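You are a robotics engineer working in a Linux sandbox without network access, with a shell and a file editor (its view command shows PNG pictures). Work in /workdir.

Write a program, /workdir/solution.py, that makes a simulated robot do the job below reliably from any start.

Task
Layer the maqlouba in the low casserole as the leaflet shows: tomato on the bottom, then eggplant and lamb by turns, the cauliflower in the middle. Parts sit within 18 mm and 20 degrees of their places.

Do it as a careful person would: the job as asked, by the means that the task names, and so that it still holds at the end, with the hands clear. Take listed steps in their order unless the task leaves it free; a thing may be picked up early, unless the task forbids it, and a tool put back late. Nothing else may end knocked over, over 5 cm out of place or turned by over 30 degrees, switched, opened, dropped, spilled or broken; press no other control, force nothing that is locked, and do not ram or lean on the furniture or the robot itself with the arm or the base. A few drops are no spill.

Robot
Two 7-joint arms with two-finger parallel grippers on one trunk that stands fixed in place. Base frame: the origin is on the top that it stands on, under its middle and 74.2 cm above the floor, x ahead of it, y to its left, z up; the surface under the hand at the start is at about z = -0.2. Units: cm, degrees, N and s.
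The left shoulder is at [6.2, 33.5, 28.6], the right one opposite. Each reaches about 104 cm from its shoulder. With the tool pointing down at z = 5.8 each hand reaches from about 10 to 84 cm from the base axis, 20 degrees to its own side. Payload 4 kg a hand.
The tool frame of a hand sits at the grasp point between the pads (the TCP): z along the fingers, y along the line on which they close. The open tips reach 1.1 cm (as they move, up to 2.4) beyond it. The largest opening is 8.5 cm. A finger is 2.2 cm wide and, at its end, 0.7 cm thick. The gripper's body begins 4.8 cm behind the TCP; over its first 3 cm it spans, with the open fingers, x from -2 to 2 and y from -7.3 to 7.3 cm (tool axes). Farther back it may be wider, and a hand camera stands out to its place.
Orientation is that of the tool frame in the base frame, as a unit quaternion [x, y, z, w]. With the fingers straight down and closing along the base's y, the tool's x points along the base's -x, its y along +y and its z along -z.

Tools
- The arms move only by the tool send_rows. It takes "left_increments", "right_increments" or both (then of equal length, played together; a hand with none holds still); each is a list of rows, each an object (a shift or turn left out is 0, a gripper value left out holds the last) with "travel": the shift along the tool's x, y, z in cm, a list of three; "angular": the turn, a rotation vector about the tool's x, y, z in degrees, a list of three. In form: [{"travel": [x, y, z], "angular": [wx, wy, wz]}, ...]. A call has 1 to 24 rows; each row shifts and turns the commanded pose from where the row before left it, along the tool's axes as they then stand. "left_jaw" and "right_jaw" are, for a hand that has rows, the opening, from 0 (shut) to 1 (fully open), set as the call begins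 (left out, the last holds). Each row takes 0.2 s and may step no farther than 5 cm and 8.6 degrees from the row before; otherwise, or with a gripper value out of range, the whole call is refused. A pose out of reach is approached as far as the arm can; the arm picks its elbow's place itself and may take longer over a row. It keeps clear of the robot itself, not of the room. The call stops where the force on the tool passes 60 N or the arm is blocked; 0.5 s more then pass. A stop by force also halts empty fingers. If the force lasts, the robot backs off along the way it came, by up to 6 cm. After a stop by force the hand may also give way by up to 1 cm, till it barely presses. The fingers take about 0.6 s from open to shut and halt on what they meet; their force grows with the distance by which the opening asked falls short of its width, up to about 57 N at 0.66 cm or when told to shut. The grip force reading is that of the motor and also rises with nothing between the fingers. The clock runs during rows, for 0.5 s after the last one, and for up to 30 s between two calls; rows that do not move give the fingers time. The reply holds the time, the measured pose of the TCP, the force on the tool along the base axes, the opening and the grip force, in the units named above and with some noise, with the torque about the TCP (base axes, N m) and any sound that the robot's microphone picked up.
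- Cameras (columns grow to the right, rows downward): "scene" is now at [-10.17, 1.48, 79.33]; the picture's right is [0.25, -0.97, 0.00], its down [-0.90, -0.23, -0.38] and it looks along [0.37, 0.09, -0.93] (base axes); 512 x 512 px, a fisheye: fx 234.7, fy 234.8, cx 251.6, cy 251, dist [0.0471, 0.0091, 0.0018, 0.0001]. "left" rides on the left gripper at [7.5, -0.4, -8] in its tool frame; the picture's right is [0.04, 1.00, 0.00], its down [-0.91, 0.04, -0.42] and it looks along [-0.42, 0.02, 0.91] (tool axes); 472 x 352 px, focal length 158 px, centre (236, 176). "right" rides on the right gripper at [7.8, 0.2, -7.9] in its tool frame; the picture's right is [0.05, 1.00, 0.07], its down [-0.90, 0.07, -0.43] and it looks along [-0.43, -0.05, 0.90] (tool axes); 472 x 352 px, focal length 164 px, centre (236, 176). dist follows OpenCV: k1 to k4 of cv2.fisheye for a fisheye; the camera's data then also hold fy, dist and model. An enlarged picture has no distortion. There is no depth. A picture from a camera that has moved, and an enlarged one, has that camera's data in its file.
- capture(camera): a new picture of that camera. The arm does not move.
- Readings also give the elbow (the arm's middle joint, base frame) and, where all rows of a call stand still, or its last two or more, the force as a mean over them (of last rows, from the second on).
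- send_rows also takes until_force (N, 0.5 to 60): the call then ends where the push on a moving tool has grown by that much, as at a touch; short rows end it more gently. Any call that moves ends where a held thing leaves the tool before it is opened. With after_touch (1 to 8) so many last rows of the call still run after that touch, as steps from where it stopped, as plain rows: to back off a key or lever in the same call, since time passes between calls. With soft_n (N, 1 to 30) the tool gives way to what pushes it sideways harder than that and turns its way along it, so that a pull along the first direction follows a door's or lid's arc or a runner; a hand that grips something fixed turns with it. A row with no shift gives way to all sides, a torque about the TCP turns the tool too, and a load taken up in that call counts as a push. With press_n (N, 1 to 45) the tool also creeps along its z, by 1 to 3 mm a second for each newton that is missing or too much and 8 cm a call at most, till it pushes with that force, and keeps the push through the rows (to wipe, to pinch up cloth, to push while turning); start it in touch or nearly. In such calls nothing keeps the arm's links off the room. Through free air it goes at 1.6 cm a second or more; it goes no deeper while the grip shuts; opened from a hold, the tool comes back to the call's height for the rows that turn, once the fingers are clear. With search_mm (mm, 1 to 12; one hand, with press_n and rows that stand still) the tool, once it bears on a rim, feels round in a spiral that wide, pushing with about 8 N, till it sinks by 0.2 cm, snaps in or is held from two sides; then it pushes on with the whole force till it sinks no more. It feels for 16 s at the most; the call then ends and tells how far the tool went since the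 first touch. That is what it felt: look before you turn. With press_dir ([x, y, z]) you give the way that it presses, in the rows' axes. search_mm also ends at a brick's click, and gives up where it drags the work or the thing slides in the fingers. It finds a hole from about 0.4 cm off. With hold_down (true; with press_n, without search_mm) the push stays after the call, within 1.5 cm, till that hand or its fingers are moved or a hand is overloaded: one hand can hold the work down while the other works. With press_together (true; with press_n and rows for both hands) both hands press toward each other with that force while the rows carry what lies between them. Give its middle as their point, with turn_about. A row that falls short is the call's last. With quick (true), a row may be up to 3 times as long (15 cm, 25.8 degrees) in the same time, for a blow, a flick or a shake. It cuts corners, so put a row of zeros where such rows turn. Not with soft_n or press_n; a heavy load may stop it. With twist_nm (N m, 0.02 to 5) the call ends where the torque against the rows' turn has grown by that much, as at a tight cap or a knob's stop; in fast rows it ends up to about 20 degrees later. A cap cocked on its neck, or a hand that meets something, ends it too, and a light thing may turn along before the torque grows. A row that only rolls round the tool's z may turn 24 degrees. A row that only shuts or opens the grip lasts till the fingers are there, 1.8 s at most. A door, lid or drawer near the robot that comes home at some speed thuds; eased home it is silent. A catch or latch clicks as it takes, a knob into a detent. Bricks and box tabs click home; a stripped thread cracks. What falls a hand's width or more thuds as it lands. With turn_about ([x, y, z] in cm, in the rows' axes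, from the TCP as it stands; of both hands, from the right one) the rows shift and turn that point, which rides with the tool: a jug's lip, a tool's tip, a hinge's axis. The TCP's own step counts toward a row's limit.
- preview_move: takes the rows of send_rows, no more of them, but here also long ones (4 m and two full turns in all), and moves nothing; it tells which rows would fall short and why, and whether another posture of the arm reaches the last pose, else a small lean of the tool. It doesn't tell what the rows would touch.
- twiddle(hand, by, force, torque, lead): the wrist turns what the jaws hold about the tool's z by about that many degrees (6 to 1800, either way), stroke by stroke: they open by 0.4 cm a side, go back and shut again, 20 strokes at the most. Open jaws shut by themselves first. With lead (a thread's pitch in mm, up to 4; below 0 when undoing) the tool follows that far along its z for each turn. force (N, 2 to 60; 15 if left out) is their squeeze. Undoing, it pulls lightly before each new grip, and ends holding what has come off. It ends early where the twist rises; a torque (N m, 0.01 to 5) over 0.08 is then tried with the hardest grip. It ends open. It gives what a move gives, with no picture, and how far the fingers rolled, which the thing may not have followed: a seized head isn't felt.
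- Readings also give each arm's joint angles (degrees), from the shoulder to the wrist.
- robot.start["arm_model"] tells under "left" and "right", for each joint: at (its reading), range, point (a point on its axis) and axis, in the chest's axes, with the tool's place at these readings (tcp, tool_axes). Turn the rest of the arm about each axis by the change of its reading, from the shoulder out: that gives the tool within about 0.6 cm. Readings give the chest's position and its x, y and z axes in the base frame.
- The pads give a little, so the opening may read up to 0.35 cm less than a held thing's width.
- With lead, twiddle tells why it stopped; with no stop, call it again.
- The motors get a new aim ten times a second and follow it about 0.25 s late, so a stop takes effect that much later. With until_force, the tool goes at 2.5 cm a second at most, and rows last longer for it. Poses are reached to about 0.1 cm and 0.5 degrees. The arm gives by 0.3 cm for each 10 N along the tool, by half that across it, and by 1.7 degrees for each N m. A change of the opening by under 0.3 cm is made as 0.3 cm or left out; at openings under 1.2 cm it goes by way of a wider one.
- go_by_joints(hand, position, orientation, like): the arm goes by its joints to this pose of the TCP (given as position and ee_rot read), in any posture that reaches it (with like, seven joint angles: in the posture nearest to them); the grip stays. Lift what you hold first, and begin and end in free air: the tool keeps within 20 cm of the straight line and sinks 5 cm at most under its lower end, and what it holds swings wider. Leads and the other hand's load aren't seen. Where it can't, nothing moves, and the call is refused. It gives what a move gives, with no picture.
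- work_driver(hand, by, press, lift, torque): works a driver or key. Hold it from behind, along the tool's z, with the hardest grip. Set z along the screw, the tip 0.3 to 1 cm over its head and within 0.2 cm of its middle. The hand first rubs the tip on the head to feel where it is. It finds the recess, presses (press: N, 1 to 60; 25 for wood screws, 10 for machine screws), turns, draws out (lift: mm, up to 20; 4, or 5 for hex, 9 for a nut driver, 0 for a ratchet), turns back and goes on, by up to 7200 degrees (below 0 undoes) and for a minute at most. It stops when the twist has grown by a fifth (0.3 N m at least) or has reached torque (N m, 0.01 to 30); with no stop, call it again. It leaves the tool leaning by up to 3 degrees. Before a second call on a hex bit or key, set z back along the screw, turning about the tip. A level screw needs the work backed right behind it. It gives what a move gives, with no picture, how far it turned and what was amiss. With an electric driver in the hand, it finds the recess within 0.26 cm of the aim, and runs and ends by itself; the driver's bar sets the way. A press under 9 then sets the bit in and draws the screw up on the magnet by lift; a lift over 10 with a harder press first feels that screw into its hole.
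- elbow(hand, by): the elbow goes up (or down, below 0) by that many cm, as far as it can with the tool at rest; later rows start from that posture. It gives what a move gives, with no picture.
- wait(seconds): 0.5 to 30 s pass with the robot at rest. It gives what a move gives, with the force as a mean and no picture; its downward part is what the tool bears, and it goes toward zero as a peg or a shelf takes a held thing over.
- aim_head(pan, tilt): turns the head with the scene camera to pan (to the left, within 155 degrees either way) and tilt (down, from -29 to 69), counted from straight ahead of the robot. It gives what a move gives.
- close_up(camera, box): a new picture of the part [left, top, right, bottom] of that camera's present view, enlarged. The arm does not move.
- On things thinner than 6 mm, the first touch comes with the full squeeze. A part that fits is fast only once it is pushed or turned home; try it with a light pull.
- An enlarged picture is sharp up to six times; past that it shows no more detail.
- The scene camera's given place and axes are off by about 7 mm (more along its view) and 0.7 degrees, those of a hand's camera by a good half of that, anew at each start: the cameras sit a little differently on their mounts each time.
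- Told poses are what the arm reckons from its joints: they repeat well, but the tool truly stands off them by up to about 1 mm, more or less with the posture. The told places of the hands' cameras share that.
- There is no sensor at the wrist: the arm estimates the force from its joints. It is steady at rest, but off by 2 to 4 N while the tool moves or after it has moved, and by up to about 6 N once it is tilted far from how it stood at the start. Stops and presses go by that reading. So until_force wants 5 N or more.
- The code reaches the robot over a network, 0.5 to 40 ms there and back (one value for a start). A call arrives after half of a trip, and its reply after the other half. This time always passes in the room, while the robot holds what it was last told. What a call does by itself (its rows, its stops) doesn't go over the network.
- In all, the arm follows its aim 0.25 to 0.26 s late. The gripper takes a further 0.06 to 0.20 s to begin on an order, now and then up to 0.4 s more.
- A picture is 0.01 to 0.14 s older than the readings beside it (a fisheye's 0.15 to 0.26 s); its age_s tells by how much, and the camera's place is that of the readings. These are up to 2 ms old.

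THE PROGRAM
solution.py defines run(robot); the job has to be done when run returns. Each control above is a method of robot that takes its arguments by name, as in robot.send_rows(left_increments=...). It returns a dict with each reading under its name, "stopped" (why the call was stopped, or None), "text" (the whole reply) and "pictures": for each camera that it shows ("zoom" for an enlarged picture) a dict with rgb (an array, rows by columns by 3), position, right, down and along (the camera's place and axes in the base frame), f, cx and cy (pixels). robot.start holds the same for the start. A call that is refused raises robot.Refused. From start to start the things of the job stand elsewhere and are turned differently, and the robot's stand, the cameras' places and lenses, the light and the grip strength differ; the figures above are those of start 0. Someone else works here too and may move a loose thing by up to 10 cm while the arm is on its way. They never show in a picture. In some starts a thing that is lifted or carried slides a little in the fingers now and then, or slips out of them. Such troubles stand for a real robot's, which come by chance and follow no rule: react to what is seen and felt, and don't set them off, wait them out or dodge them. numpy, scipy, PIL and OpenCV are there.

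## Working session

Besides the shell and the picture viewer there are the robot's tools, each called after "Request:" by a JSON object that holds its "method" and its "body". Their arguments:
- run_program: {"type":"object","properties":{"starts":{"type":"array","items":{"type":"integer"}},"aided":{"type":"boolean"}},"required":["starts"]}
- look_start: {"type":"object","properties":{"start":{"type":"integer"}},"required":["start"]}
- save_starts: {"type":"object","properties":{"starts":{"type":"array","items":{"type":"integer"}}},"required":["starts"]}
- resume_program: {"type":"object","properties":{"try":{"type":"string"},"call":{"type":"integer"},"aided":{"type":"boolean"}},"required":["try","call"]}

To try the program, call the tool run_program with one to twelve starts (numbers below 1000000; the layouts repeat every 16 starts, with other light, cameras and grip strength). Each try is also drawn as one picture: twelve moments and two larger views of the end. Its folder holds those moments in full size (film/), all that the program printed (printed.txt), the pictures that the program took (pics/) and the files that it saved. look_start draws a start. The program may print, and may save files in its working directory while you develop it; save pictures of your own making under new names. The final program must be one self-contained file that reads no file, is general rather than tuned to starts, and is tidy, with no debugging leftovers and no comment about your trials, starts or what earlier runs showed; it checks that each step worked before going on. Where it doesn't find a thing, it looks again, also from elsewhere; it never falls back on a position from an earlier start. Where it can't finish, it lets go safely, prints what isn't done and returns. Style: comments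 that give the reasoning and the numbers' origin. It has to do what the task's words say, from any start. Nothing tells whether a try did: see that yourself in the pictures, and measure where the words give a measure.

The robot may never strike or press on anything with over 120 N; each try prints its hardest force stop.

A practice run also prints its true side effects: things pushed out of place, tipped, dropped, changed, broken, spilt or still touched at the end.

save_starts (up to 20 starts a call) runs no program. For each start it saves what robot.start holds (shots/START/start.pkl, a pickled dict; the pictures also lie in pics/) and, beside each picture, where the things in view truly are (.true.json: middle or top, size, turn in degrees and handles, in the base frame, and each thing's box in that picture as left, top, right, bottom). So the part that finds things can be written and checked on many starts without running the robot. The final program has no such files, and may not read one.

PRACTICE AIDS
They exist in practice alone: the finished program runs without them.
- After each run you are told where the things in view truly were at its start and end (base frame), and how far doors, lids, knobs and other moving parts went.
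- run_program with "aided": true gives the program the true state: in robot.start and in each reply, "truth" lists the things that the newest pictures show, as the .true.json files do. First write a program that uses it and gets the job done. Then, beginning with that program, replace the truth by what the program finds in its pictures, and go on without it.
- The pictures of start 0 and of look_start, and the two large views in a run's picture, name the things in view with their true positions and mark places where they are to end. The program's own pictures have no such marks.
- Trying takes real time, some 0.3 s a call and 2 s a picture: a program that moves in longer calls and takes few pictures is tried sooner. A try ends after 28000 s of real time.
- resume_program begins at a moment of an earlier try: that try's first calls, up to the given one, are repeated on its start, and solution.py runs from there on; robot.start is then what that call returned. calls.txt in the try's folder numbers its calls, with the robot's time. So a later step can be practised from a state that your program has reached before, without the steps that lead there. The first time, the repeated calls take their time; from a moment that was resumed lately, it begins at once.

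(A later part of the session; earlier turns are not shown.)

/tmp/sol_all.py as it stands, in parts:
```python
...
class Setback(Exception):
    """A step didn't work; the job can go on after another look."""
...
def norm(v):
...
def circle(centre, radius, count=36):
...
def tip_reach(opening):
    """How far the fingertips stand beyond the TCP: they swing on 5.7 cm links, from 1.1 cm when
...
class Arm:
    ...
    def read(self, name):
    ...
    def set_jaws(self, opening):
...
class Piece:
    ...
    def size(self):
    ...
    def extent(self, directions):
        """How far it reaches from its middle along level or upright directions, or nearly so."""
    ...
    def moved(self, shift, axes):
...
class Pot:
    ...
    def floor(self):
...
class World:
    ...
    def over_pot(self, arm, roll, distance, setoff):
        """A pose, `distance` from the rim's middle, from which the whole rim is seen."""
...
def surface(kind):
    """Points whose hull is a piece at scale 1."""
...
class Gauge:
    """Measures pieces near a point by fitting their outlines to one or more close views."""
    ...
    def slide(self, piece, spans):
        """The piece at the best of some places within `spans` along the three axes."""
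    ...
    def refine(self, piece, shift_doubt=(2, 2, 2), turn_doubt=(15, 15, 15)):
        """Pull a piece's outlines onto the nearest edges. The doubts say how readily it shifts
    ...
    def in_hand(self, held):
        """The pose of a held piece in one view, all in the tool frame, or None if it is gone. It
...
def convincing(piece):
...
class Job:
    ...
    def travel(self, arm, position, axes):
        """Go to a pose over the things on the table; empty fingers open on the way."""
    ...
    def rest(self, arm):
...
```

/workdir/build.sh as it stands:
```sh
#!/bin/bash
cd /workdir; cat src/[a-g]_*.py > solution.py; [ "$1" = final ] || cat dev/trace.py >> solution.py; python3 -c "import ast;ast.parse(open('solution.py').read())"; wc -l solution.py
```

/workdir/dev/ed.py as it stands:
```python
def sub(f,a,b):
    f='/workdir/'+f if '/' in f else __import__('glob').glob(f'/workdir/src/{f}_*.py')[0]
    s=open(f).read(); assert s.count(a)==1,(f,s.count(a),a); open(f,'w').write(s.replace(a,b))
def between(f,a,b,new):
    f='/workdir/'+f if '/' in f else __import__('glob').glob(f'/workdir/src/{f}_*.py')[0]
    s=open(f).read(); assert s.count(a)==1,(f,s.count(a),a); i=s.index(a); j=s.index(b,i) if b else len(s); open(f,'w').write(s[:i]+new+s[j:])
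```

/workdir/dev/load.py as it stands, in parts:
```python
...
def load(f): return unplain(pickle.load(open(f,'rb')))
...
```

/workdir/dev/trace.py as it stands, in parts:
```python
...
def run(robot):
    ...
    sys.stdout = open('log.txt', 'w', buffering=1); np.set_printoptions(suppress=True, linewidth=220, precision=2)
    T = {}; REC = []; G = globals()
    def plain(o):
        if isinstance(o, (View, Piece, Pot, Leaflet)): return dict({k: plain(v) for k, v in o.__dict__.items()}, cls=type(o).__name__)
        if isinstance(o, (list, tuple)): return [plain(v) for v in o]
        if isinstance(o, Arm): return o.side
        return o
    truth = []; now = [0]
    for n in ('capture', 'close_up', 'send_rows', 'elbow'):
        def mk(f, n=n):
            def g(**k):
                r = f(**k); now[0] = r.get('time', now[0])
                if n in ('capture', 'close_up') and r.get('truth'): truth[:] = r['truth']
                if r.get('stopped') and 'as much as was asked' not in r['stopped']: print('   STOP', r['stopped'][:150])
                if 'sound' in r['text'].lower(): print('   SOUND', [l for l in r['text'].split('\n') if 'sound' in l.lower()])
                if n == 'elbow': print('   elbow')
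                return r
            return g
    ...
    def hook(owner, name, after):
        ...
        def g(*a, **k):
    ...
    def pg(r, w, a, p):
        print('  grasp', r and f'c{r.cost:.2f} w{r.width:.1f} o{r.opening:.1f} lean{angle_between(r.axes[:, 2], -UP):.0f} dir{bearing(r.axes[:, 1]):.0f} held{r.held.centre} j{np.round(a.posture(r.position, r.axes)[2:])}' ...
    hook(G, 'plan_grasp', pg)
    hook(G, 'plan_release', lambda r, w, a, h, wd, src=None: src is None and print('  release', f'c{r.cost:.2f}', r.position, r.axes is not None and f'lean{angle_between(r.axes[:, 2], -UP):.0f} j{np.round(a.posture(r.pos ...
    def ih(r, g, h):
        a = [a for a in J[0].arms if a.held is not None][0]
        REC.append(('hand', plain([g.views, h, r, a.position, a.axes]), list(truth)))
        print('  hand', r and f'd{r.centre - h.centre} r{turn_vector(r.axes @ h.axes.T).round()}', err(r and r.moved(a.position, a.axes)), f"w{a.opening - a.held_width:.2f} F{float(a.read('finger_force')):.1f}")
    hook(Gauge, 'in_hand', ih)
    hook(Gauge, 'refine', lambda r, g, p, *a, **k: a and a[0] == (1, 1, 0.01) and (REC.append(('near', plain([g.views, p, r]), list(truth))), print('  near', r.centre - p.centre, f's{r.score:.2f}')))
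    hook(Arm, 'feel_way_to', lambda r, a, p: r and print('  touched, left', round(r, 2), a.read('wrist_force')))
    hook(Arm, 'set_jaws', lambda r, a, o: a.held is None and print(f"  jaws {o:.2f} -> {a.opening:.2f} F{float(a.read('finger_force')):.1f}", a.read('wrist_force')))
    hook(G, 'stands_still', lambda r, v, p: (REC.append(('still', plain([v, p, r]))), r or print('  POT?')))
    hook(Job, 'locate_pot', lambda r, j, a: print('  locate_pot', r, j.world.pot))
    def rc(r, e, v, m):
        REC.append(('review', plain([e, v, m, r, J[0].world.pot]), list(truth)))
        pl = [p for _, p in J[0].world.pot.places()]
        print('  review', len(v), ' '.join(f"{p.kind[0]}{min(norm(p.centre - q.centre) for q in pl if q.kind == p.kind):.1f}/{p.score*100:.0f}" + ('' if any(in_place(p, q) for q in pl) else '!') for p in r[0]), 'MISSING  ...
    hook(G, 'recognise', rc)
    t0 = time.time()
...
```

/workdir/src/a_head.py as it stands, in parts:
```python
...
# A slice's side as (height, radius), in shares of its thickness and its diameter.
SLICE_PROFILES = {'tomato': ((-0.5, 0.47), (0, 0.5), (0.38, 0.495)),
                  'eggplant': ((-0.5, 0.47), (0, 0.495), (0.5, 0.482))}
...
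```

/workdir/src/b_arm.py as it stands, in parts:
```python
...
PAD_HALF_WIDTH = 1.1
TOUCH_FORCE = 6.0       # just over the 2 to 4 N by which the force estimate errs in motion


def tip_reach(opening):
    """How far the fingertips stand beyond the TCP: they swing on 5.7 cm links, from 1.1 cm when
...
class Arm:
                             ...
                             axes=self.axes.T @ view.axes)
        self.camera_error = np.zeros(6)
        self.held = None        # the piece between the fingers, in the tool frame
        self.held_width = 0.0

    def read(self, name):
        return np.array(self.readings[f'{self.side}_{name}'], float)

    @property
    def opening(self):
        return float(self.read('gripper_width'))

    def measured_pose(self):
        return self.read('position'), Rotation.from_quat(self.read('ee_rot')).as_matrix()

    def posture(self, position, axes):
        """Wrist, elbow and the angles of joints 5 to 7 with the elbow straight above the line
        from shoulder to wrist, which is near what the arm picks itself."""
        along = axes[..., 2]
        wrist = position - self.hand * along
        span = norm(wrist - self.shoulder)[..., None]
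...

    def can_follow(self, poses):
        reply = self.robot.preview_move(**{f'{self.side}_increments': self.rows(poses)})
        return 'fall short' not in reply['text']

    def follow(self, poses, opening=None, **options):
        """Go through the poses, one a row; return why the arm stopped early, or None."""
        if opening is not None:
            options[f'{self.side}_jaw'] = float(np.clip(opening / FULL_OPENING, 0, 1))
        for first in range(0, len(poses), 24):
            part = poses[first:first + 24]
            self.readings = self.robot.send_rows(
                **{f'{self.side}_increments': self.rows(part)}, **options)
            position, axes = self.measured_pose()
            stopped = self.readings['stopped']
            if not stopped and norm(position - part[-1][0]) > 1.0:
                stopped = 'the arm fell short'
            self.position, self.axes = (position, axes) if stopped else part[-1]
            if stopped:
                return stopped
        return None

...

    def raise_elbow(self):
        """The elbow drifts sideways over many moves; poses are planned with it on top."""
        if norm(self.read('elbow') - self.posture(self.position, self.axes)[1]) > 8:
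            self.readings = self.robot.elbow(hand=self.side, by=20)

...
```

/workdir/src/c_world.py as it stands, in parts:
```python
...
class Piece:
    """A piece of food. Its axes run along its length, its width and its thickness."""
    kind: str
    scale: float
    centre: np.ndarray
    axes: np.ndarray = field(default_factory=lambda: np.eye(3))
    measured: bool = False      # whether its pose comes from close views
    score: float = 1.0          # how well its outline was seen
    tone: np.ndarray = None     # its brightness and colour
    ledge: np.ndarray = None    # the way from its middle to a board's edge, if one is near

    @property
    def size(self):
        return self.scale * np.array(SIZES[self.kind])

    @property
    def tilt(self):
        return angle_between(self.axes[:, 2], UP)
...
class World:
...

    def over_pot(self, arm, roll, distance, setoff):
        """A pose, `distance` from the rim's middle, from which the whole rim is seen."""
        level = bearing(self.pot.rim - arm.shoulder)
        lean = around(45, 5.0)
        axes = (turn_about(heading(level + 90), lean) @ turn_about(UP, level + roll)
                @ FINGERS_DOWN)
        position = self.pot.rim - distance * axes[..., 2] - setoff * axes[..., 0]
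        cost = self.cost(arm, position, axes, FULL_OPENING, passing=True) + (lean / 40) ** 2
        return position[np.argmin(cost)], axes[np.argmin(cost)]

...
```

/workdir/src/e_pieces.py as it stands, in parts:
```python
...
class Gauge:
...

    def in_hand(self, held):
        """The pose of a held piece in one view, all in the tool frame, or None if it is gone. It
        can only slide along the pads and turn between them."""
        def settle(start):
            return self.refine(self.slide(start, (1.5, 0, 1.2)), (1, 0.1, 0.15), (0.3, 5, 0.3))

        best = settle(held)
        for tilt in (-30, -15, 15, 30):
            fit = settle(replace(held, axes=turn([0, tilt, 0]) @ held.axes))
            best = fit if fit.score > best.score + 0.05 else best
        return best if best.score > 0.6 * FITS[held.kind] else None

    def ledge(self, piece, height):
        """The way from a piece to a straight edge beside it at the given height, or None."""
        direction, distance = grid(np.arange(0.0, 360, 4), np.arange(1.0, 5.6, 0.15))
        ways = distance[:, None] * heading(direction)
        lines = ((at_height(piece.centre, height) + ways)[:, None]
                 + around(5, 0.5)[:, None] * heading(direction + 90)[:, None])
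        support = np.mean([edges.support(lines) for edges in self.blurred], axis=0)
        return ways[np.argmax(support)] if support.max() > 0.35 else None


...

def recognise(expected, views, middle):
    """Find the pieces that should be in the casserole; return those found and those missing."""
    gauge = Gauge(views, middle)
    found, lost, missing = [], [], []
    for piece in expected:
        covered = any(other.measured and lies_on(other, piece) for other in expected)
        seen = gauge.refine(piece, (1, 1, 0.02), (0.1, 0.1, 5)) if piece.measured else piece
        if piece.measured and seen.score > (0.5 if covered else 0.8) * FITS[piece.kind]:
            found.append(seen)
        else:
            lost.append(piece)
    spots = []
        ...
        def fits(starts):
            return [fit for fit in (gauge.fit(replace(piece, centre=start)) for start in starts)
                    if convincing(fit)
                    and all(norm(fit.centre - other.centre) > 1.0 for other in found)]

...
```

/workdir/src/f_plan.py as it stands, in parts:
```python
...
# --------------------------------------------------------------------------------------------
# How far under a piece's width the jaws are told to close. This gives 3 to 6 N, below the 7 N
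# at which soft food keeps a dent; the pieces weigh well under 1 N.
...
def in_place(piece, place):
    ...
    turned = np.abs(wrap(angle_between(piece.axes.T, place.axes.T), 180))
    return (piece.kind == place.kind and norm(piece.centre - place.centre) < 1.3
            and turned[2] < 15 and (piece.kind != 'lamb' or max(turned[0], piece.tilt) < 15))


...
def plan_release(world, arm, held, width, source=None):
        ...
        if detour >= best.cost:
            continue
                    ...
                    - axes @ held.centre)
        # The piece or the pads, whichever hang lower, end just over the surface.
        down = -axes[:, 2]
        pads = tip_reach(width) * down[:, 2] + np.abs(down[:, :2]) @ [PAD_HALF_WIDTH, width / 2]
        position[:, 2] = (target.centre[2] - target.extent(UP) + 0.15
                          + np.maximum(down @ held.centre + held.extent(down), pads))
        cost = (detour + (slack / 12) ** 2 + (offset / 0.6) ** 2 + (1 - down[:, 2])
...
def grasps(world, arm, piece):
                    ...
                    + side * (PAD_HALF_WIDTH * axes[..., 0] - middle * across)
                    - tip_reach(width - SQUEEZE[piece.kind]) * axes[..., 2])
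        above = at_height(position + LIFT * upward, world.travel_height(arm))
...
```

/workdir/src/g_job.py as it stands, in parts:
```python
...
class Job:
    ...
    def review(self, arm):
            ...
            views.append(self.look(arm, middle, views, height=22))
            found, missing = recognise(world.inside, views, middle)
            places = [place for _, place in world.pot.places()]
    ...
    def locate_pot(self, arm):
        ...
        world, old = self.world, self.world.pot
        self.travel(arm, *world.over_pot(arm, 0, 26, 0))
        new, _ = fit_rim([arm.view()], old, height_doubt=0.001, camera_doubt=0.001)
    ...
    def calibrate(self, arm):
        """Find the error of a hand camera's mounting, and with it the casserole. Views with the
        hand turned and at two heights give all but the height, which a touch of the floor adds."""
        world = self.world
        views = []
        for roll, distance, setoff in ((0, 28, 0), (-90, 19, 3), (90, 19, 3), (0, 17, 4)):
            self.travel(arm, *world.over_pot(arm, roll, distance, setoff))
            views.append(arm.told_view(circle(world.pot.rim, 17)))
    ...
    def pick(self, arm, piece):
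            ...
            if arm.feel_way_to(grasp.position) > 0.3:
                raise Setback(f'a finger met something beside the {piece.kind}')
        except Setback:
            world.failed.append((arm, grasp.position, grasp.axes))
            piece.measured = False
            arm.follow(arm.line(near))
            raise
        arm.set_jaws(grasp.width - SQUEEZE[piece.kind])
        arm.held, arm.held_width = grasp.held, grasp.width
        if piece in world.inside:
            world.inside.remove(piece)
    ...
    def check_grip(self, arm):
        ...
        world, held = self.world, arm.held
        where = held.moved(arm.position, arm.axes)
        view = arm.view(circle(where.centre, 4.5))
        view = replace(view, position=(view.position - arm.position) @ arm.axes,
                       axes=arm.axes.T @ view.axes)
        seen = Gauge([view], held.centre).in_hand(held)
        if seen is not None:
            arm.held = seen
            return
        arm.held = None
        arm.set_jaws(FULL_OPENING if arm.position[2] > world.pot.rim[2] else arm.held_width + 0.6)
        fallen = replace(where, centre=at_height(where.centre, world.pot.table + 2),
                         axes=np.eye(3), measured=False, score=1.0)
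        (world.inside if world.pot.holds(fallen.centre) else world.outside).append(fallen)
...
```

```bash
cd /workdir && python - <<'E'
import sys; sys.path.insert(0,'dev')
from ed import *
sub('a',"((-0.5, 0.47), (0, 0.5), (0.38, 0.495))","((-0.5, 0.485), (0, 0.5), (0.4, 0.495))")
sub('b','''TOUCH_FORCE = 6.0       # just over the 2 to 4 N by which the force estimate errs in motion
''','''TOUCH_FORCE = 6.0       # just over the 2 to 4 N by which the force estimate errs in motion
GRIP_FORCE = 5.5        # under the 7 N at which soft food keeps a dent; a piece weighs under 1 N
IDLE_FORCE = 0.7        # empty jaws at rest read up to 0.3 N
''')
sub('b','''    def measured_pose(self):''','''    @property
    def grip_force(self):
        return float(self.read('finger_force'))

    def measured_pose(self):''')
between('b','    def can_follow','    def follow','')
sub('b','''    def raise_elbow(self):''','''    def squeeze(self, opening):
        """Set the jaws and return their force at rest. They may overshoot and correct themselves
        for a second or two, and the motor's force means nothing while they do."""
        self.set_jaws(opening)
        for _ in range(4):
            width, force = self.opening, self.grip_force
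            self.readings = self.robot.wait(seconds=0.5)
            if abs(self.opening - width) < 0.04 and abs(self.grip_force - force) < 1.5:
                break
        return self.grip_force

    def grip(self, width, stiffness):
        """Close gently on something of about this width and stiffness; return whether it is felt.
        The jaws make no steps under 0.3 cm and overshoot on long ones, so each try begins a little
        wider than the last one ended."""
        opening, force = width, 0.0
        while force < GRIP_FORCE / 2 and opening > width - 1.2:
            self.set_jaws(opening + 0.35)
            opening -= (GRIP_FORCE - force) / stiffness
            force = self.squeeze(opening)
        return force > IDLE_FORCE

    def raise_elbow(self):''')
sub('c','''    ledge: np.ndarray = None ''','''    fallen: bool = False        # whether it came to lie here by slipping from the fingers
    ledge: np.ndarray = None ''')
sub('c','''    def over_pot(self, arm, roll, distance, setoff):
        """A pose, `distance` from the rim's middle, from which the whole rim is seen."""''','''    def over_pot(self, arm, roll, rim):
        """A pose in whose tool frame the rim's middle lies at `rim`."""''')
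sub('c',"self.pot.rim - distance * axes[..., 2] - setoff * axes[..., 0]","self.pot.rim - axes @ rim")
between('e','    def in_hand(self, held):','    def ledge','')
sub('e','''def recognise(expected, views, middle):
    """Find the pieces that should be in the casserole; return those found and those missing."""
    gauge = Gauge(views, middle)
''','''def find_in_hand(view, held, squash):
    """The pose of a held piece in one view, all in the tool frame. It can only have slid along the
    pads, and is taken to have done so only if that fits clearly better."""
    # The grip narrows the piece to the share `squash` and makes it bulge; the view is stretched
    # to undo that.
    stretch = squash ** np.array([-0.4, 1, -0.4])
    gauge = Gauge([replace(view, position=held.centre + (view.position - held.centre) / stretch,
                           axes=stretch[:, None] * view.axes)], held.centre)
    stayed, slid = (gauge.refine(start, (1, 0.1, 0.15), (0.3, 3, 0.3))
                    for start in (held, gauge.slide(held, (1.5, 0, 0.6))))
    if slid.score > max(stayed.score + 0.08, FITS[held.kind]):
        return slid
    return stayed if stayed.score > FITS[held.kind] else held


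def recognise(expected, views, pot):
    """Find the pieces that should be in the casserole; return those found and those missing."""
    middle = pot.floor + 2 * UP
    gauge = Gauge(views, middle)
''')
sub('e','''                    if convincing(fit)
''','''                    if convincing(fit) and fit.centre[2] - fit.size[2] / 2 > pot.floor[2] - 0.6
''')
between('f','# How far under a piece','LIFT =','''# How the force grows, in N/cm, as the jaws are told to close under a piece's width.
STIFFNESS = {'tomato': 8, 'eggplant': 20, 'lamb': 20, 'cauliflower': 20}
''')
sub('f','''    return (piece.kind == place.kind and norm(piece.centre - place.centre) < 1.3
            and turned[2] < 15 and (piece.kind != 'lamb' or max(turned[0], piece.tilt) < 15))''','''    return (piece.kind == place.kind and not piece.fallen
            and norm(piece.centre - place.centre) < 1.3 and turned[2] < 15
            and (piece.kind != 'lamb' or max(turned[0], piece.tilt) < 15))''')
sub('f','''        # The piece or the pads, whichever hang lower, end just over the surface.''','''        # The piece ends on the surface, unless the pads would touch that first.''')
sub('f','''target.extent(UP) + 0.15
                          + np.maximum(down @ held.centre + held.extent(down), pads))''','''target.extent(UP)
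                          + np.maximum(down @ held.centre + held.extent(down), pads + 0.1))''')
sub('g','recognise(world.inside, views, middle)','recognise(world.inside, views, world.pot)')
sub('g','world.over_pot(arm, 0, 26, 0)','world.over_pot(arm, 0, (0, 0, 26))')
sub('g','''Views with the
        hand turned and at two heights give all but the height, which a touch of the floor adds."""''','''Views with the
        hand turned, shifted and lowered give all but the height; a touch of the floor adds that."""''')
sub('g','''        for roll, distance, setoff in ((0, 28, 0), (-90, 19, 3), (90, 19, 3), (0, 17, 4)):
            self.travel(arm, *world.over_pot(arm, roll, distance, setoff))''','''        for roll, rim in ((0, (0, 0, 28)), (-90, (3, 0, 19)), (0, (3, 12, 19)), (90, (3, 0, 19)),
                          (0, (3, -12, 19)), (0, (5, 0, 14))):
            self.travel(arm, *world.over_pot(arm, roll, rim))''')
sub('g','''                raise Setback(f'a finger met something beside the {piece.kind}')
''','''                raise Setback(f'a finger met something beside the {piece.kind}')
            if not arm.grip(grasp.width, STIFFNESS[piece.kind]):
                arm.set_jaws(grasp.opening)
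                raise Setback(f"the {piece.kind} isn't felt between the fingers")
''')
sub('g','''        arm.set_jaws(grasp.width - SQUEEZE[piece.kind])
        arm.held, arm.held_width = grasp.held, grasp.width
''','''        arm.held, arm.held_width = replace(grasp.held, fallen=False), grasp.width
        if piece.kind not in SLICE_PROFILES:    # lumpy pieces are narrower in most places
            arm.held_width = arm.opening + 0.15
''')
between('g','        where = held.moved(arm.position, arm.axes)','        arm.held = None','''        where = held.moved(arm.position, arm.axes)
        if arm.grip_force > IDLE_FORCE or arm.squeeze(arm.opening - 0.35) > IDLE_FORCE:
            view = arm.view(circle(where.centre, 4.5))
            view = replace(view, position=(view.position - arm.position) @ arm.axes,
                           axes=arm.axes.T @ view.axes)
            arm.held = find_in_hand(view, held, arm.opening / arm.held_width)
            return
''')
sub('g',"axes=np.eye(3), measured=False, score=1.0)","axes=np.eye(3), measured=False, score=1.0, fallen=True)")
sub('f',"tip_reach(width - SQUEEZE[piece.kind])","tip_reach(width - 0.5)")
sub('dev/trace.py',"    def ih(r, g, h):","    def ih(r, v, h, sq):")
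sub('dev/trace.py',"plain([g.views, h, r, a.position, a.axes])","plain([[v], h, r, a.position, a.axes, sq])")
sub('dev/trace.py',"hook(Gauge, 'in_hand', ih)","hook(G, 'find_in_hand', ih)")
sub('dev/trace.py',"""hook(Arm, 'set_jaws', lambda r, a, o: a.held is None and print(""","""hook(Arm, 'squeeze', lambda r, a, o: print(""")
sub('dev/trace.py',"                if n == 'elbow': print('   elbow')\n","")
sub('dev/trace.py',"'send_rows', 'elbow'","'send_rows', 'elbow', 'wait'")
E
./build.sh; wc -l solution.py
```

```text
1802 solution.py
1802 solution.py
```

Request:
{"method": "run_program", "body": {"starts": [3,1], "aided": true}}

```text
start 3: the program ran to its end; ended at 952 s after 531 calls; force stops 0; side effects: tomato slice3 broken; tomato slice4 broken; picture: runs/021_start3/film.png
truly, at the start (base frame, cm): low casserole middle [36.1, -4.3, 3.3], turned -85.0 degrees; tomato slice middle [30.0, -31.3, 0.8], turned -176.0 degrees; tomato slice middle [15.6, -17.5, -0.3], turned -151.0 degrees; tomato slice middle [45.2, -41.1, 0.8], turned 158.0 degrees; tomato slice middle [37.7, -25.4, 0.8], turned -134.0 degrees; tomato slice middle [23.7, -53.9, -0.3], turned 178.0 degrees; tomato slice middle [47.6, -29.1, 0.8], turned 64.0 degrees; tomato slice middle [34.3, -39.4, 0.8], turned 31.0 degrees; eggplant slice middle [18.3, 19.8, 1.1], turned -176.0 degrees; lamb chunk middle [35.7, 18.0, 1.9], turned 61.0 degrees; eggplant slice middle [26.4, 33.0, -0.1], turned 82.0 degrees; lamb chunk middle [47.8, 30.7, 0.7], turned -166.0 degrees; eggplant slice middle [40.4, 30.1, 1.1], turned -129.0 degrees; lamb chunk middle [29.2, 22.9, 1.9], turned 10.0 degrees; cauliflower floret middle [29.5, 13.5, 2.0], turned 61.0 degrees; leaflet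 middle [64.1, -7.9, 12.4], turned -84.0 degrees
truly, at the end (base frame, cm): low casserole middle [36.1, -4.3, 3.3], turned -85.0 degrees; tomato slice middle [42.5, -7.2, 0.2], turned 161.0 degrees; tomato slice middle [29.6, -1.4, 0.2], turned -160.0 degrees; tomato slice middle [30.4, -8.3, 0.2], turned 163.0 degrees; tomato slice middle [36.7, -10.9, 0.2], turned -114.0 degrees; tomato slice middle [35.6, 2.5, 0.2], turned 77.0 degrees; tomato slice middle [36.3, -4.3, 0.2], turned 69.0 degrees; tomato slice middle [41.9, -0.3, 0.2], turned 22.0 degrees; eggplant slice middle [42.2, -3.7, 1.6], turned 17.0 degrees; lamb chunk middle [38.7, 0.9, 2.4], turned -23.0 degrees; eggplant slice middle [33.4, -10.3, 1.6], turned 176.0 degrees; lamb chunk middle [39.4, -9.1, 2.4], turned -143.0 degrees; eggplant slice middle [32.3, 1.0, 1.6], turned 158.0 degrees; lamb chunk middle [30.5, -4.6, 2.4], turned -84.0 degrees; cauliflower floret middle [36.3, -4.0, 2.5], turned 21.0 degrees; white cutting board middle [37.8, -33.5, -0.3], turned -87.0 degrees

start 1: the program ran to its end; ended at 80 s after 46 calls; force stops 0; side effects: none; picture: runs/021_start1/film.png
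truly, at the start (base frame, cm): low casserole middle [39.2, -27.9, 3.5], turned -91.0 degrees; tomato slice middle [30.4, -45.2, 1.2], turned -149.0 degrees; tomato slice middle [15.1, -48.6, 0.0], turned 174.0 degrees; tomato slice middle [28.7, -76.0, 0.0], turned 11.0 degrees; tomato slice middle [43.9, -62.9, 1.2], turned 41.0 degrees; tomato slice middle [32.0, -61.3, 1.2], turned -97.0 degrees; tomato slice middle [24.1, -5.6, 1.2], turned -102.0 degrees; tomato slice middle [51.8, -59.5, 1.2], turned 25.0 degrees; eggplant slice middle [50.2, -47.3, 1.4], turned 56.0 degrees; lamb chunk middle [17.5, -9.7, 1.0], turned -80.0 degrees; eggplant slice middle [52.0, 7.2, 0.2], turned 44.0 degrees; lamb chunk middle [32.3, -3.8, 2.2], turned 52.0 degrees; eggplant slice middle [47.4, -11.0, 1.3], turned 172.0 degrees; lamb chunk middle [28.4, 4.6, 2.2], turned 162.0 degrees; cauliflower floret middle [42.2, 13.3, 1.0], turned 69.0 degrees; white cutting board middle [40.9, -55.5, 0.0], turned -82.0 degrees
truly, at the end (base frame, cm): low casserole middle [39.2, -27.9, 3.5], turned -91.0 degrees; tomato slice middle [30.4, -45.2, 1.2], turned -149.0 degrees; tomato slice middle [15.1, -48.6, 0.0], turned 174.0 degrees; tomato slice middle [28.7, -76.0, 0.0], turned 11.0 degrees; tomato slice middle [43.9, -62.9, 1.2], turned 41.0 degrees; tomato slice middle [32.0, -61.3, 1.2], turned -97.0 degrees; tomato slice middle [24.1, -5.6, 1.2], turned -102.0 degrees; tomato slice middle [51.8, -59.5, 1.2], turned 25.0 degrees; eggplant slice middle [50.2, -47.3, 1.4], turned 56.0 degrees; lamb chunk middle [17.5, -9.7, 1.0], turned -80.0 degrees; eggplant slice middle [52.0, 7.2, 0.2], turned 44.0 degrees; lamb chunk middle [32.3, -3.8, 2.2], turned 52.0 degrees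; eggplant slice middle [47.4, -11.0, 1.3], turned 172.0 degrees; lamb chunk middle [28.4, 4.6, 2.2], turned 162.0 degrees; cauliflower floret middle [42.2, 13.3, 1.0], turned 69.0 degrees; small serving board middle [37.5, -2.7, 0.0], turned -104.0 degrees
```

```bash
cd /workdir && cut -c1-180 runs/021_start1/log.txt | uniq -c | head; grep -v "^  near\|^  release" runs/021_start3/log.txt | sed -e 's/ ledge//; s/\(review .\).*\( [^ ]* [^ ]* *|\)/\1\2/' | cut -c1-150
```

```text
     14 Trying again: the arm fell short.
      1 Not done: step 2 of the leaflet lacks a piece of tomato.
      6 Not done: step 3 of the leaflet lacks a piece of tomato.
      3 Not done: step 4 of the leaflet lacks a piece of eggplant.
      3 Not done: step 5 of the leaflet lacks a piece of lamb.
      1 Not done: step 6 of the leaflet lacks a piece of cauliflower.
      1 cpu {} 3 real 49
  touched, left 1.17 [-1.4  0.3  1.5]
calibrate left Pot(rim=array([36.18, -4.3 ,  7.61]), scale=np.float64(0.9909109925013388), far_handle=np.float64(5.0)) [-0.34 -0.16  0.5   0.04 -0.13 
  touched, left 1.96 [ 0.4 -0.1 -0.5]
calibrate right Pot(rim=array([36.15, -4.29,  7.59]), scale=np.float64(0.9908690148448274), far_handle=np.float64(5.0)) [ 0.03  0.05 -0.3   0.01  0.02
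stock Leaflet(foot=array([55.33, -8.91, -0.72]), backward=np.int64(6)) [-40.96  55.39] t(30,-31)73 t(38,-25)72 t(16,-18)72 t(35,-39)72 t(48,-29)71 t(4
117s inspect right toma [ 47.56 -28.83   1.24] 2 -> toma [ 47.68 -29.11   0.93] t0 s0.84 err [ 0.08 -0.01  0.13] T0
  grasp c0.00 w5.5 o7.3 lean0 dir-90 held[-0.   -0.    1.69] j[ 0. 29. -5.]
  jaws 4.77 -> 4.84 F2.6 [0.1 0.3 0.2]
  jaws 4.41 -> 4.47 F6.6 [-0.6  0.2  3.6]
  hand d[-0.09 -0.08  0.14] r[ 0.  5. -0.] toma [ 47.59 -29.03  11.26] t5 s0.72 err [-0.11  0.07  0.06] T0 w-0.99 F6.3
  hand d[ 0.   -0.01 -0.04] r[ 0.  1. -0.] toma [36.15 -4.28 11.31] t1 s0.66 err [-0.15  0.02  0.11] T5 w-0.99 F5.6
  review 2  | toma [36.31 -4.35  0.27] t0 s0.75 err [ 0.01 -0.05  0.07] T0
163s inspect right toma [ 45.16 -40.53   1.24] 2 -> toma [ 45.21 -41.07   0.94] t0 s0.82 err [0.01 0.03 0.14] T0
  grasp c0.00 w5.5 o7.3 lean0 dir-50 held[-0.    0.    1.69] j[-0. 27. 52.]
  jaws 4.77 -> 4.87 F4.2 [-0.9 -1.2  3.8]
  hand d[-0.04 -0.13  0.05] r[-0.  4.  0.] toma [ 45.09 -40.99  11.35] t4 s0.80 err [-0.01  0.01  0.05] T0 w-0.59 F3.7
  hand d[0.08 0.07 0.  ] r[-0.  0.  0.] toma [30.61 -8.24 11.35] t1 s0.69 err [0.11 0.06 0.15] T4 w-0.59 F3.7
  review 2  | toma [30.44 -8.29  0.37] t0 s0.77 err [0.04 0.01 0.17] T0
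214s inspect left toma [ 16.07 -17.93   1.24] 2 -> toma [ 15.65 -17.47  -0.15] t0 s0.75 err [0.05 0.03 0.15] T0
  grasp c0.00 w5.5 o7.3 lean0 dir-110 held[-0.   -0.    1.69] j[-0. 40. 59.]
  jaws 4.77 -> 4.87 F4.8 [-0.7 -1.3  2.9]
  hand d[ 0.11 -0.03  0.12] r[ 0. -2.  0.] toma [ 15.76 -17.47  11.28] t2 s0.65 err [0.16 0.03 0.08] T0 w-0.59 F3.6
  hand d[0.09 0.06 0.13] r[0. 0. 0.] toma [29.95 -1.48 11.16] t0 s0.64 err [0.15 0.02 0.06] T3 w-0.59 F4.1
  review 2  | toma [29.58 -1.29  0.28] t0 s0.63 err [-0.02  0.11  0.08] T0
259s inspect right toma [ 37.81 -25.08   1.24] 2 -> toma [ 37.73 -25.35   0.89] t0 s0.79 err [0.03 0.05 0.09] T0
  grasp c0.00 w5.5 o7.3 lean0 dir0 held[-0.   -0.    1.69] j[-0. 17. 76.]
  jaws 4.77 -> 4.84 F1.5 [ 0.2 -1.   0.7]
  jaws 4.27 -> 4.29 F7.8 [ 0.  -1.3  3.1]
  hand d[-0.39 -0.02  0.4 ] r[ 0.  3. -0.] toma [ 37.7  -25.73  11.  ] t3 s0.67 err [ 0.   -0.33 -0.3 ] T0 w-1.17 F8.1
  hand d[ 0.17  0.03 -0.16] r[ 0.  2. -0.] toma [ 36.71 -10.99  11.17] t2 s0.74 err [ 0.11 -0.19 -0.13] T3 w-1.17 F7.7
  review 2  | toma [ 36.65 -10.91   0.33] t0 s0.51 err [-0.05 -0.01  0.13] T0
304s inspect right toma [ 34.56 -39.04   1.24] 2 -> toma [ 34.32 -39.38   0.79] t0 s0.79 err [ 0.02  0.02 -0.01] T0
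  grasp c0.16 w5.5 o7.3 lean0 dir-50 held[-0.    0.    1.69] j[-0. 12. 53.]
  jaws 4.77 -> 4.73 F5.6 [ 0.  -0.7  4. ]
  hand d[-0.07 -0.22 -0.11] r[ 0.  4. -0.] toma [ 34.13 -39.26  11.51] t4 s0.83 err [-0.07  0.04  0.11] T0 w-0.73 F5.2
  hand d[ 0.02  0.09 -0.02] r[ 0. -0. -0.] toma [41.86 -0.41 11.54] t0 s0.77 err [-0.04 -0.01  0.14] T4 w-0.73 F5.3
  review 2  | toma [41.94 -0.31  0.31] t0 s0.69 err [ 0.04 -0.01  0.11] T0
351s inspect right toma [ 23.73 -53.42   1.24] 2 -> toma [ 23.71 -53.91  -0.24] t0 s0.68 err [ 0.01 -0.01  0.06] T0
  grasp c1.47 w5.5 o7.3 lean22 dir-40 held[ 0.39 -0.    1.95] j[-66.  24.   9.]
  jaws 4.77 -> 4.81 F1.8 [-1.9  0.3  0.7]
   STOP stopped in row 1 (right hand): the held thing left the tool; the commanded pose is now the measured one
  jaws 4.31 -> 4.41 F4.2 [-0.8  0.2  2.1]
  hand d[-0.31 -0.04 -0.08] r[ 0.  2. -0.] toma [ 23.52 -54.08  11.33] t3 s0.72 err [-0.08 -0.08  0.03] T0 w-1.05 F4.0
  hand d[-0.    0.01 -0.08] r[ 0.  0. -0.] toma [35.55  2.54 11.44] t0 s0.63 err [-0.05  0.04  0.04] T3 w-1.05 F4.0
  review 2  | toma [35.64  2.55  0.35] t0 s0.56 err [0.04 0.05 0.15] T0
405s inspect right toma [ 29.94 -31.18   0.86] 2 -> toma [ 29.99 -31.28   0.88] t0 s0.84 err [-0.01  0.02  0.08] T0
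  grasp c0.33 w5.5 o7.3 lean8 dir-90 held[0.02 0.   1.83] j[ 1. 18. -2.]
  jaws 4.77 -> 4.84 F1.0 [ 0.5 -2.2  0.2]
  jaws 4.21 -> 4.35 F8.3 [ 0.4 -2.1  2.9]
  hand d[-0.08  0.01  0.1 ] r[ 0.  5. -0.] toma [ 29.9  -31.29  11.19] t5 s0.72 err [-0.1   0.01  0.09] T0 w-1.14 F7.7
  hand d[-0.05  0.05  0.05] r[ 0.  2. -0.] toma [42.32 -7.23 11.19] t2 s0.56 err [-0.18  0.07  0.09] T5 w-1.14 F7.7
  review 2  | toma [42.51 -7.18  0.23] t0 s0.68 err [0.01 0.02 0.03] T0
453s inspect right eggp [18.18 19.12  1.24] 2 -> eggp [18.34 19.84  1.07] t0 s0.72 err [ 0.04  0.04 -0.03] T0
  grasp c0.62 w5.9 o7.7 lean8 dir90 held[0.  0.  1.6] j[-11.  43.  91.]
  jaws 5.60 -> 5.71 F3.0 [-1.2 -0.6  1.6]
  hand d[0.21 0.11 0.06] r[ 0.  1. -0.] eggp [18.13 19.94 11.42] t1 s0.77 err [-0.17  0.04  0.22] T0 w-0.17 F3.4
   STOP stopped in row 7 (right hand): the held thing left the tool; the commanded pose is now the measured one
Trying again: stopped in row 7 (right hand): the held thing left the tool; the commanded pose is now the measured one.
  jaws 5.28 -> 5.31 F0.1 [-0.5 -1.5  0.9]
Trying again: the eggplant isn't in the fingers.
493s inspect right eggp [27.84  9.83  1.24] 3 -> None
499s inspect right eggp [25.14 13.02  1.23] 2 -> eggp [25.13 13.04  1.08] t0 s0.71 err [ 0.03  0.04 -0.02] T0
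  grasp c0.08 w5.9 o7.7 lean8 dir50 held[-0.   0.   1.6] j[12. 36. 87.]
  jaws 5.60 -> 5.71 F3.5 [-0.6 -1.4  1.1]
  hand d[ 0.06  0.08 -0.1 ] r[-0.  1. -0.] eggp [25.15 13.13 11.62] t1 s0.80 err [-0.05  0.13  0.22] T0 w-0.17 F3.3
  hand d[-0.09 -0.19 -0.02] r[0. 1. 0.] eggp [42.53 -3.53 11.62] t9 s0.73 err [ 0.13 -0.03  0.22] T11 w-0.17 F3.3
  review 2  | eggp [42.32 -3.76  1.62] t0 s0.63 err [ 0.12 -0.06  0.02] T0
547s inspect left eggp [41.   29.43  1.24] 2 -> eggp [40.49 30.13  1.24] t0 s0.77 err [0.09 0.03 0.14] T0
  grasp c0.09 w5.9 o7.7 lean7 dir-50 held[-0.  -0.   1.6] j[28. 12. 77.]
  jaws 5.60 -> 5.71 F3.6 [-1.7 -0.5  1.2]
  hand d[-0.05 -0.1   0.02] r[-0.  1. -0.] eggp [40.39 30.18 11.48] t1 s0.79 err [-0.01  0.08  0.18] T0 w-0.17 F3.7
  hand d[-0.05  0.16 -0.07] r[-0.  0. -0.] eggp [32.31  0.9  11.55] t10 s0.62 err [0.11 0.   0.15] T11 w-0.17 F3.1
  review 2  | eggp [32.3   1.13  1.65] t1 s0.69 err [0.   0.13 0.05] T0
602s inspect right eggp [ 45.39 -17.8    1.24] 3 -> None
611s inspect right eggp [29.12 23.11  1.24] 2 -> lamb [29.26 22.88  1.92] t0 s0.60 err [ 0.06 -0.02  0.02] T0
621s inspect right eggp [26.75 31.83  1.24] 2 -> eggp [26.5  32.98 -0.09] t0 s0.76 err [ 0.1  -0.02  0.01] T0
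  grasp None
Trying again: no grasp of the eggplant has room.
634s inspect left eggp [26.5  32.98 -0.09] 2 -> eggp [26.52 33.03 -0.03] t0 s0.73 err [0.12 0.03 0.07] T0
  grasp c0.62 w5.9 o7.7 lean23 dir-140 held[0.33 0.   1.73] j[25. 28. -7.]
  jaws 5.60 -> 5.71 F3.4 [-1.9 -2.5  3.5]
  hand d[ 0.04 -0.14 -0.13] r[-0.  1.  0.] eggp [26.68 33.05 11.47] t1 s0.77 err [ 0.18 -0.05  0.17] T0 w-0.17 F3.6
  hand d[-0.12 -0.21 -0.04] r[-0. -1.  0.] eggp [ 33.18 -10.09  11.52] t9 s0.74 err [0.08 0.11 0.12] T9 w-0.17 F3.7
  review 2  | toma [ 36.72 -10.9    0.33] t0 s0.48 err [0.02 0.   0.13] T0
680s inspect left lamb [47.84 30.7   0.83] 2 -> lamb [47.75 30.8   0.82] t0 s0.57 err [-0.05  0.1   0.12] T0
  grasp c0.06 w3.9 o5.7 lean7 dir-77 held[-0.    0.    1.57] j[ 8. 16. 25.]
  jaws 3.59 -> 3.71 F4.5 [-0.7 -0.6  0.5]
  hand d[-0.09 -0.05  0.12] r[0. 1. 0.] lamb [47.67 30.84 11.4 ] t1 s0.51 err [-0.13  0.14  0.  ] T0 w-0.15 F4.2
  hand d[-0.11 -0.23  0.  ] r[ 0. -0. -0.] lamb [39.2  -8.85 11.41] t10 s0.45 err [-0.1  -0.05 -0.09] T11 w-0.15 F4.5
  review 2  | toma [ 36.72 -10.9    0.33] t0 s0.48 err [0.02 0.   0.13] T0
726s inspect left lamb [35.74 17.94  1.99] 2 -> lamb [35.68 17.94  2.02] t0 s0.60 err [-0.02 -0.06  0.12] T0
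  grasp c0.76 w3.9 o5.7 lean7 dir-29 held[0.08 0.   2.47] j[-18.  24.  63.]
  jaws 3.59 -> 3.68 F4.5 [ 0.1 -0.4  0.3]
  hand d[ 0.04 -0.12  0.07] r[ 0.  3. -0.] lamb [35.59 18.02 10.56] t3 s0.45 err [-0.01  0.02  0.06] T0 w-0.15 F4.5
  hand d[-0.1   0.14 -0.01] r[-0.  1.  0.] lamb [38.53  1.07 10.57] t11 s0.36 err [0.03 0.17 0.07] T8 w-0.15 F4.5
  review 2  | toma [ 36.72 -10.9    0.33] t0 s0.48 err [0.02 0.   0.13] T0
775s inspect left lamb [29.16 22.94  1.87] 2 -> lamb [29.23 22.97  1.89] t0 s0.60 err [ 0.03  0.07 -0.01] T0
  grasp c0.17 w3.9 o5.7 lean8 dir-81 held[ 0.   -0.    1.57] j[-10.  21.  18.]
  touched, left 1.88 [-1.2 -1.2  0.9]
Trying again: a finger met something beside the lamb.
800s inspect right lamb [29.23 22.97  1.89] 2 -> lamb [29.28 22.9   1.91] t0 s0.54 err [ 0.08 -0.    0.01] T0
  grasp None
Trying again: no grasp of the lamb has room.
809s inspect right lamb [30.96 13.59  0.8 ] 2 -> caul [30.96 13.69  2.17] t0 s0.59 err [-0.04  0.09  0.17] T0
818s inspect right lamb [29.28 22.9   1.91] 2 -> lamb [29.23 22.88  1.95] t0 s0.60 err [ 0.03 -0.02  0.05] T0
  grasp None
Trying again: no grasp of the lamb has room.
832s inspect left lamb [29.23 22.88  1.95] 2 -> lamb [29.26 22.94  1.91] t0 s0.63 err [0.06 0.04 0.01] T0
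  grasp c0.25 w4.8 o6.6 lean15 dir-171 held[ 0.   -0.    1.58] j[ 23.  27. -22.]
  jaws 4.56 -> 4.64 F1.0 [-0.9 -0.5  1.5]
  jaws 4.34 -> 4.47 F6.5 [-1.2 -0.7  1.9]
  hand d[-0.01 -0.09 -0.09] r[ 0. -1. -0.] lamb [29.34 22.94 11.65] t1 s0.53 err [0.14 0.04 0.05] T0 w-0.15 F7.4
  hand d[ 0.05 -0.04  0.1 ] r[0. 1. 0.] lamb [30.15 -4.86 11.63] t9 s0.43 err [-0.05 -0.06  0.13] T9 w-0.15 F6.6
  review 2  | toma [ 36.72 -10.9    0.33] t0 s0.48 err [0.02 0.   0.13] T0
  locate_pot False Pot(rim=array([36.15, -4.29,  7.59]), scale=np.float64(0.9908690148448274), far_handle=np.float64(5.0))
  review 3  | toma [ 36.72 -10.9    0.33] t0 s0.48 err [0.02 0.   0.13] T0
906s inspect left caul [30.96 13.69  2.17] 2 -> caul [31.03 13.61  2.12] t0 s0.52 err [0.03 0.01 0.12] T0
  grasp c0.00 w4.3 o6.1 lean0 dir180 held[-0.    0.    1.07] j[  0.  17. -52.]
  jaws 4.01 -> 4.21 F3.9 [ 0.8 -0.1  1.8]
  hand d[ 0.17 -0.15 -0.01] r[ 0. -0.  0.] caul [31.18 13.44 12.04] t0 s0.62 err [-0.02 -0.16  0.14] T1 w-0.21 F3.9
  hand d[-0.1  -0.07  0.05] r[ 0. -0. -0.] caul [36.27 -4.26 11.99] t10 s0.46 err [-0.03 -0.16  0.09] T9 w-0.21 F3.8
  review 2  | toma [ 36.72 -10.9    0.33] t0 s0.48 err [0.02 0.   0.13] T0
cpu {'__init__': 4, 'calibrate': 5, 'refine': 23, 'inspect': 42, 'plan_release': 8, 'plan_grasp': 8, 'find_in_hand': 2, 'recognise': 45} 114 real 743
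```

```bash
cd /workdir && head -12 runs/021_start1/calls.txt | tr '\n' ';'; python - <<'E'
import pickle,glob
for n in range(16):
    s=pickle.load(open(f'shots/{n}/start.pkl','rb'))
    print(n,[ (s[a+'_position'],s[a+'_joint angles']) for a in ('left','right')])
E
```

```text
1 5.3 s send_rows;2 9.8 s send_rows;3 15.2 s send_rows;4 16.1 s send_rows;5 20.2 s send_rows;6 21.4 s aim_head;7 21.4 s capture;8 23.9 s close_up;9 23.9 s close_up;10 24.0 s close_up;11 24.0 s close_up;12 24.0 s close_up;0 [([45.2, 8.37, 25.17], [16.3, 25.7, -23.7, 86.3, 10.7, 70.3, 138.5]), ([45.32, -29.99, 25.23], [-45.0, 39.8, -83.8, 98.0, 40.2, 79.8, 134.5])]
1 [([37.39, -4.51, 34.24], [51.0, 24.5, 1.7, 68.6, -0.7, 86.9, 130.6]), ([44.45, -60.74, 26.69], [-22.7, 24.8, 20.2, 83.3, -8.7, 73.4, -136.4])]
2 [([36.78, 7.8, 33.98], [26.0, 12.9, -16.8, 86.4, 3.7, 81.3, 137.1]), ([52.59, -37.37, 28.45], [33.1, 32.9, 65.6, 83.2, -29.9, 82.9, -147.4])]
3 [([36.41, 9.55, 34.87], [12.0, 12.2, -32.1, 87.0, 6.6, 82.6, 135.6]), ([48.22, -25.04, 32.29], [-30.1, 30.1, -67.4, 82.3, 27.6, 85.7, 143.6])]
4 [([45.14, -8.5, 26.42], [47.0, 38.0, 1.0, 60.0, -0.6, 82.0, 133.9]), ([40.98, -60.44, 27.99], [-26.4, 20.1, 16.9, 87.5, -6.0, 73.2, -136.0])]
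5 [([42.59, 17.37, 35.27], [-2.5, 14.6, -33.6, 83.8, 8.0, 84.1, 148.9]), ([42.34, -17.86, 34.42], [-8.4, 15.2, -40.7, 85.8, 9.9, 82.6, 147.4])]
6 [([44.2, 12.57, 34.25], [5.6, 19.7, -32.6, 79.2, 10.5, 84.1, 142.3]), ([53.38, -29.59, 25.83], [-29.5, 36.8, -59.3, 82.3, 31.7, 78.7, 149.2])]
7 [([37.55, -2.22, 25.68], [50.3, 24.6, 3.5, 84.3, -1.5, 71.1, 133.4]), ([44.05, -42.11, 31.64], [40.4, 23.0, 77.8, 93.3, -22.7, 82.2, -140.4])]
8 [([45.08, 9.04, 29.82], [11.6, 24.2, -30.2, 81.0, 12.1, 78.1, 137.8]), ([49.01, -23.55, 28.88], [-26.4, 32.0, -64.0, 85.2, 28.9, 80.7, 141.1])]
9 [([53.78, -7.75, 28.56], [36.5, 49.2, -13.5, 35.6, 10.2, 95.9, 135.7]), ([45.26, -60.1, 27.13], [-20.2, 25.1, 22.5, 82.2, -9.7, 74.5, -136.7])]
10 [([37.38, -4.25, 26.42], [42.5, 26.8, -11.5, 80.1, 5.4, 73.6, 125.7]), ([44.05, -46.41, 31.95], [23.1, 18.1, 58.3, 90.4, -15.5, 80.2, -143.4])]
11 [([45.13, -8.7, 25.49], [47.1, 38.4, 0.8, 60.9, -0.5, 80.7, 133.6]), ([16.78, -66.28, 25.89], [-57.5, 8.7, 17.0, 106.7, -2.8, 65.0, -104.5])]
12 [([36.68, 8.37, 35.55], [24.7, 12.0, -17.7, 84.6, 3.7, 84.0, 137.6]), ([46.37, -28.42, 33.32], [-40.7, 31.0, -78.0, 85.0, 30.3, 88.0, 143.5])]
13 [([45.36, -7.54, 35.4], [45.9, 37.0, 0.4, 45.5, -0.2, 97.5, 134.5]), ([42.11, -57.48, 30.84], [-17.0, 18.3, 24.1, 85.3, -7.5, 77.9, -138.4])]
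14 [([43.51, 14.92, 27.13], [-2.6, 21.3, -39.4, 92.4, 14.1, 71.4, 140.6]), ([47.27, -26.95, 26.34], [-37.5, 38.8, -79.0, 92.7, 38.5, 81.1, 134.2])]
15 [([47.24, 41.18, 32.2], [11.7, 16.3, 31.4, 86.4, -8.5, 79.7, -159.8]), ([37.61, -0.11, 30.76], [44.7, 20.7, -1.9, 80.8, 0.7, 78.5, 133.3])]
```

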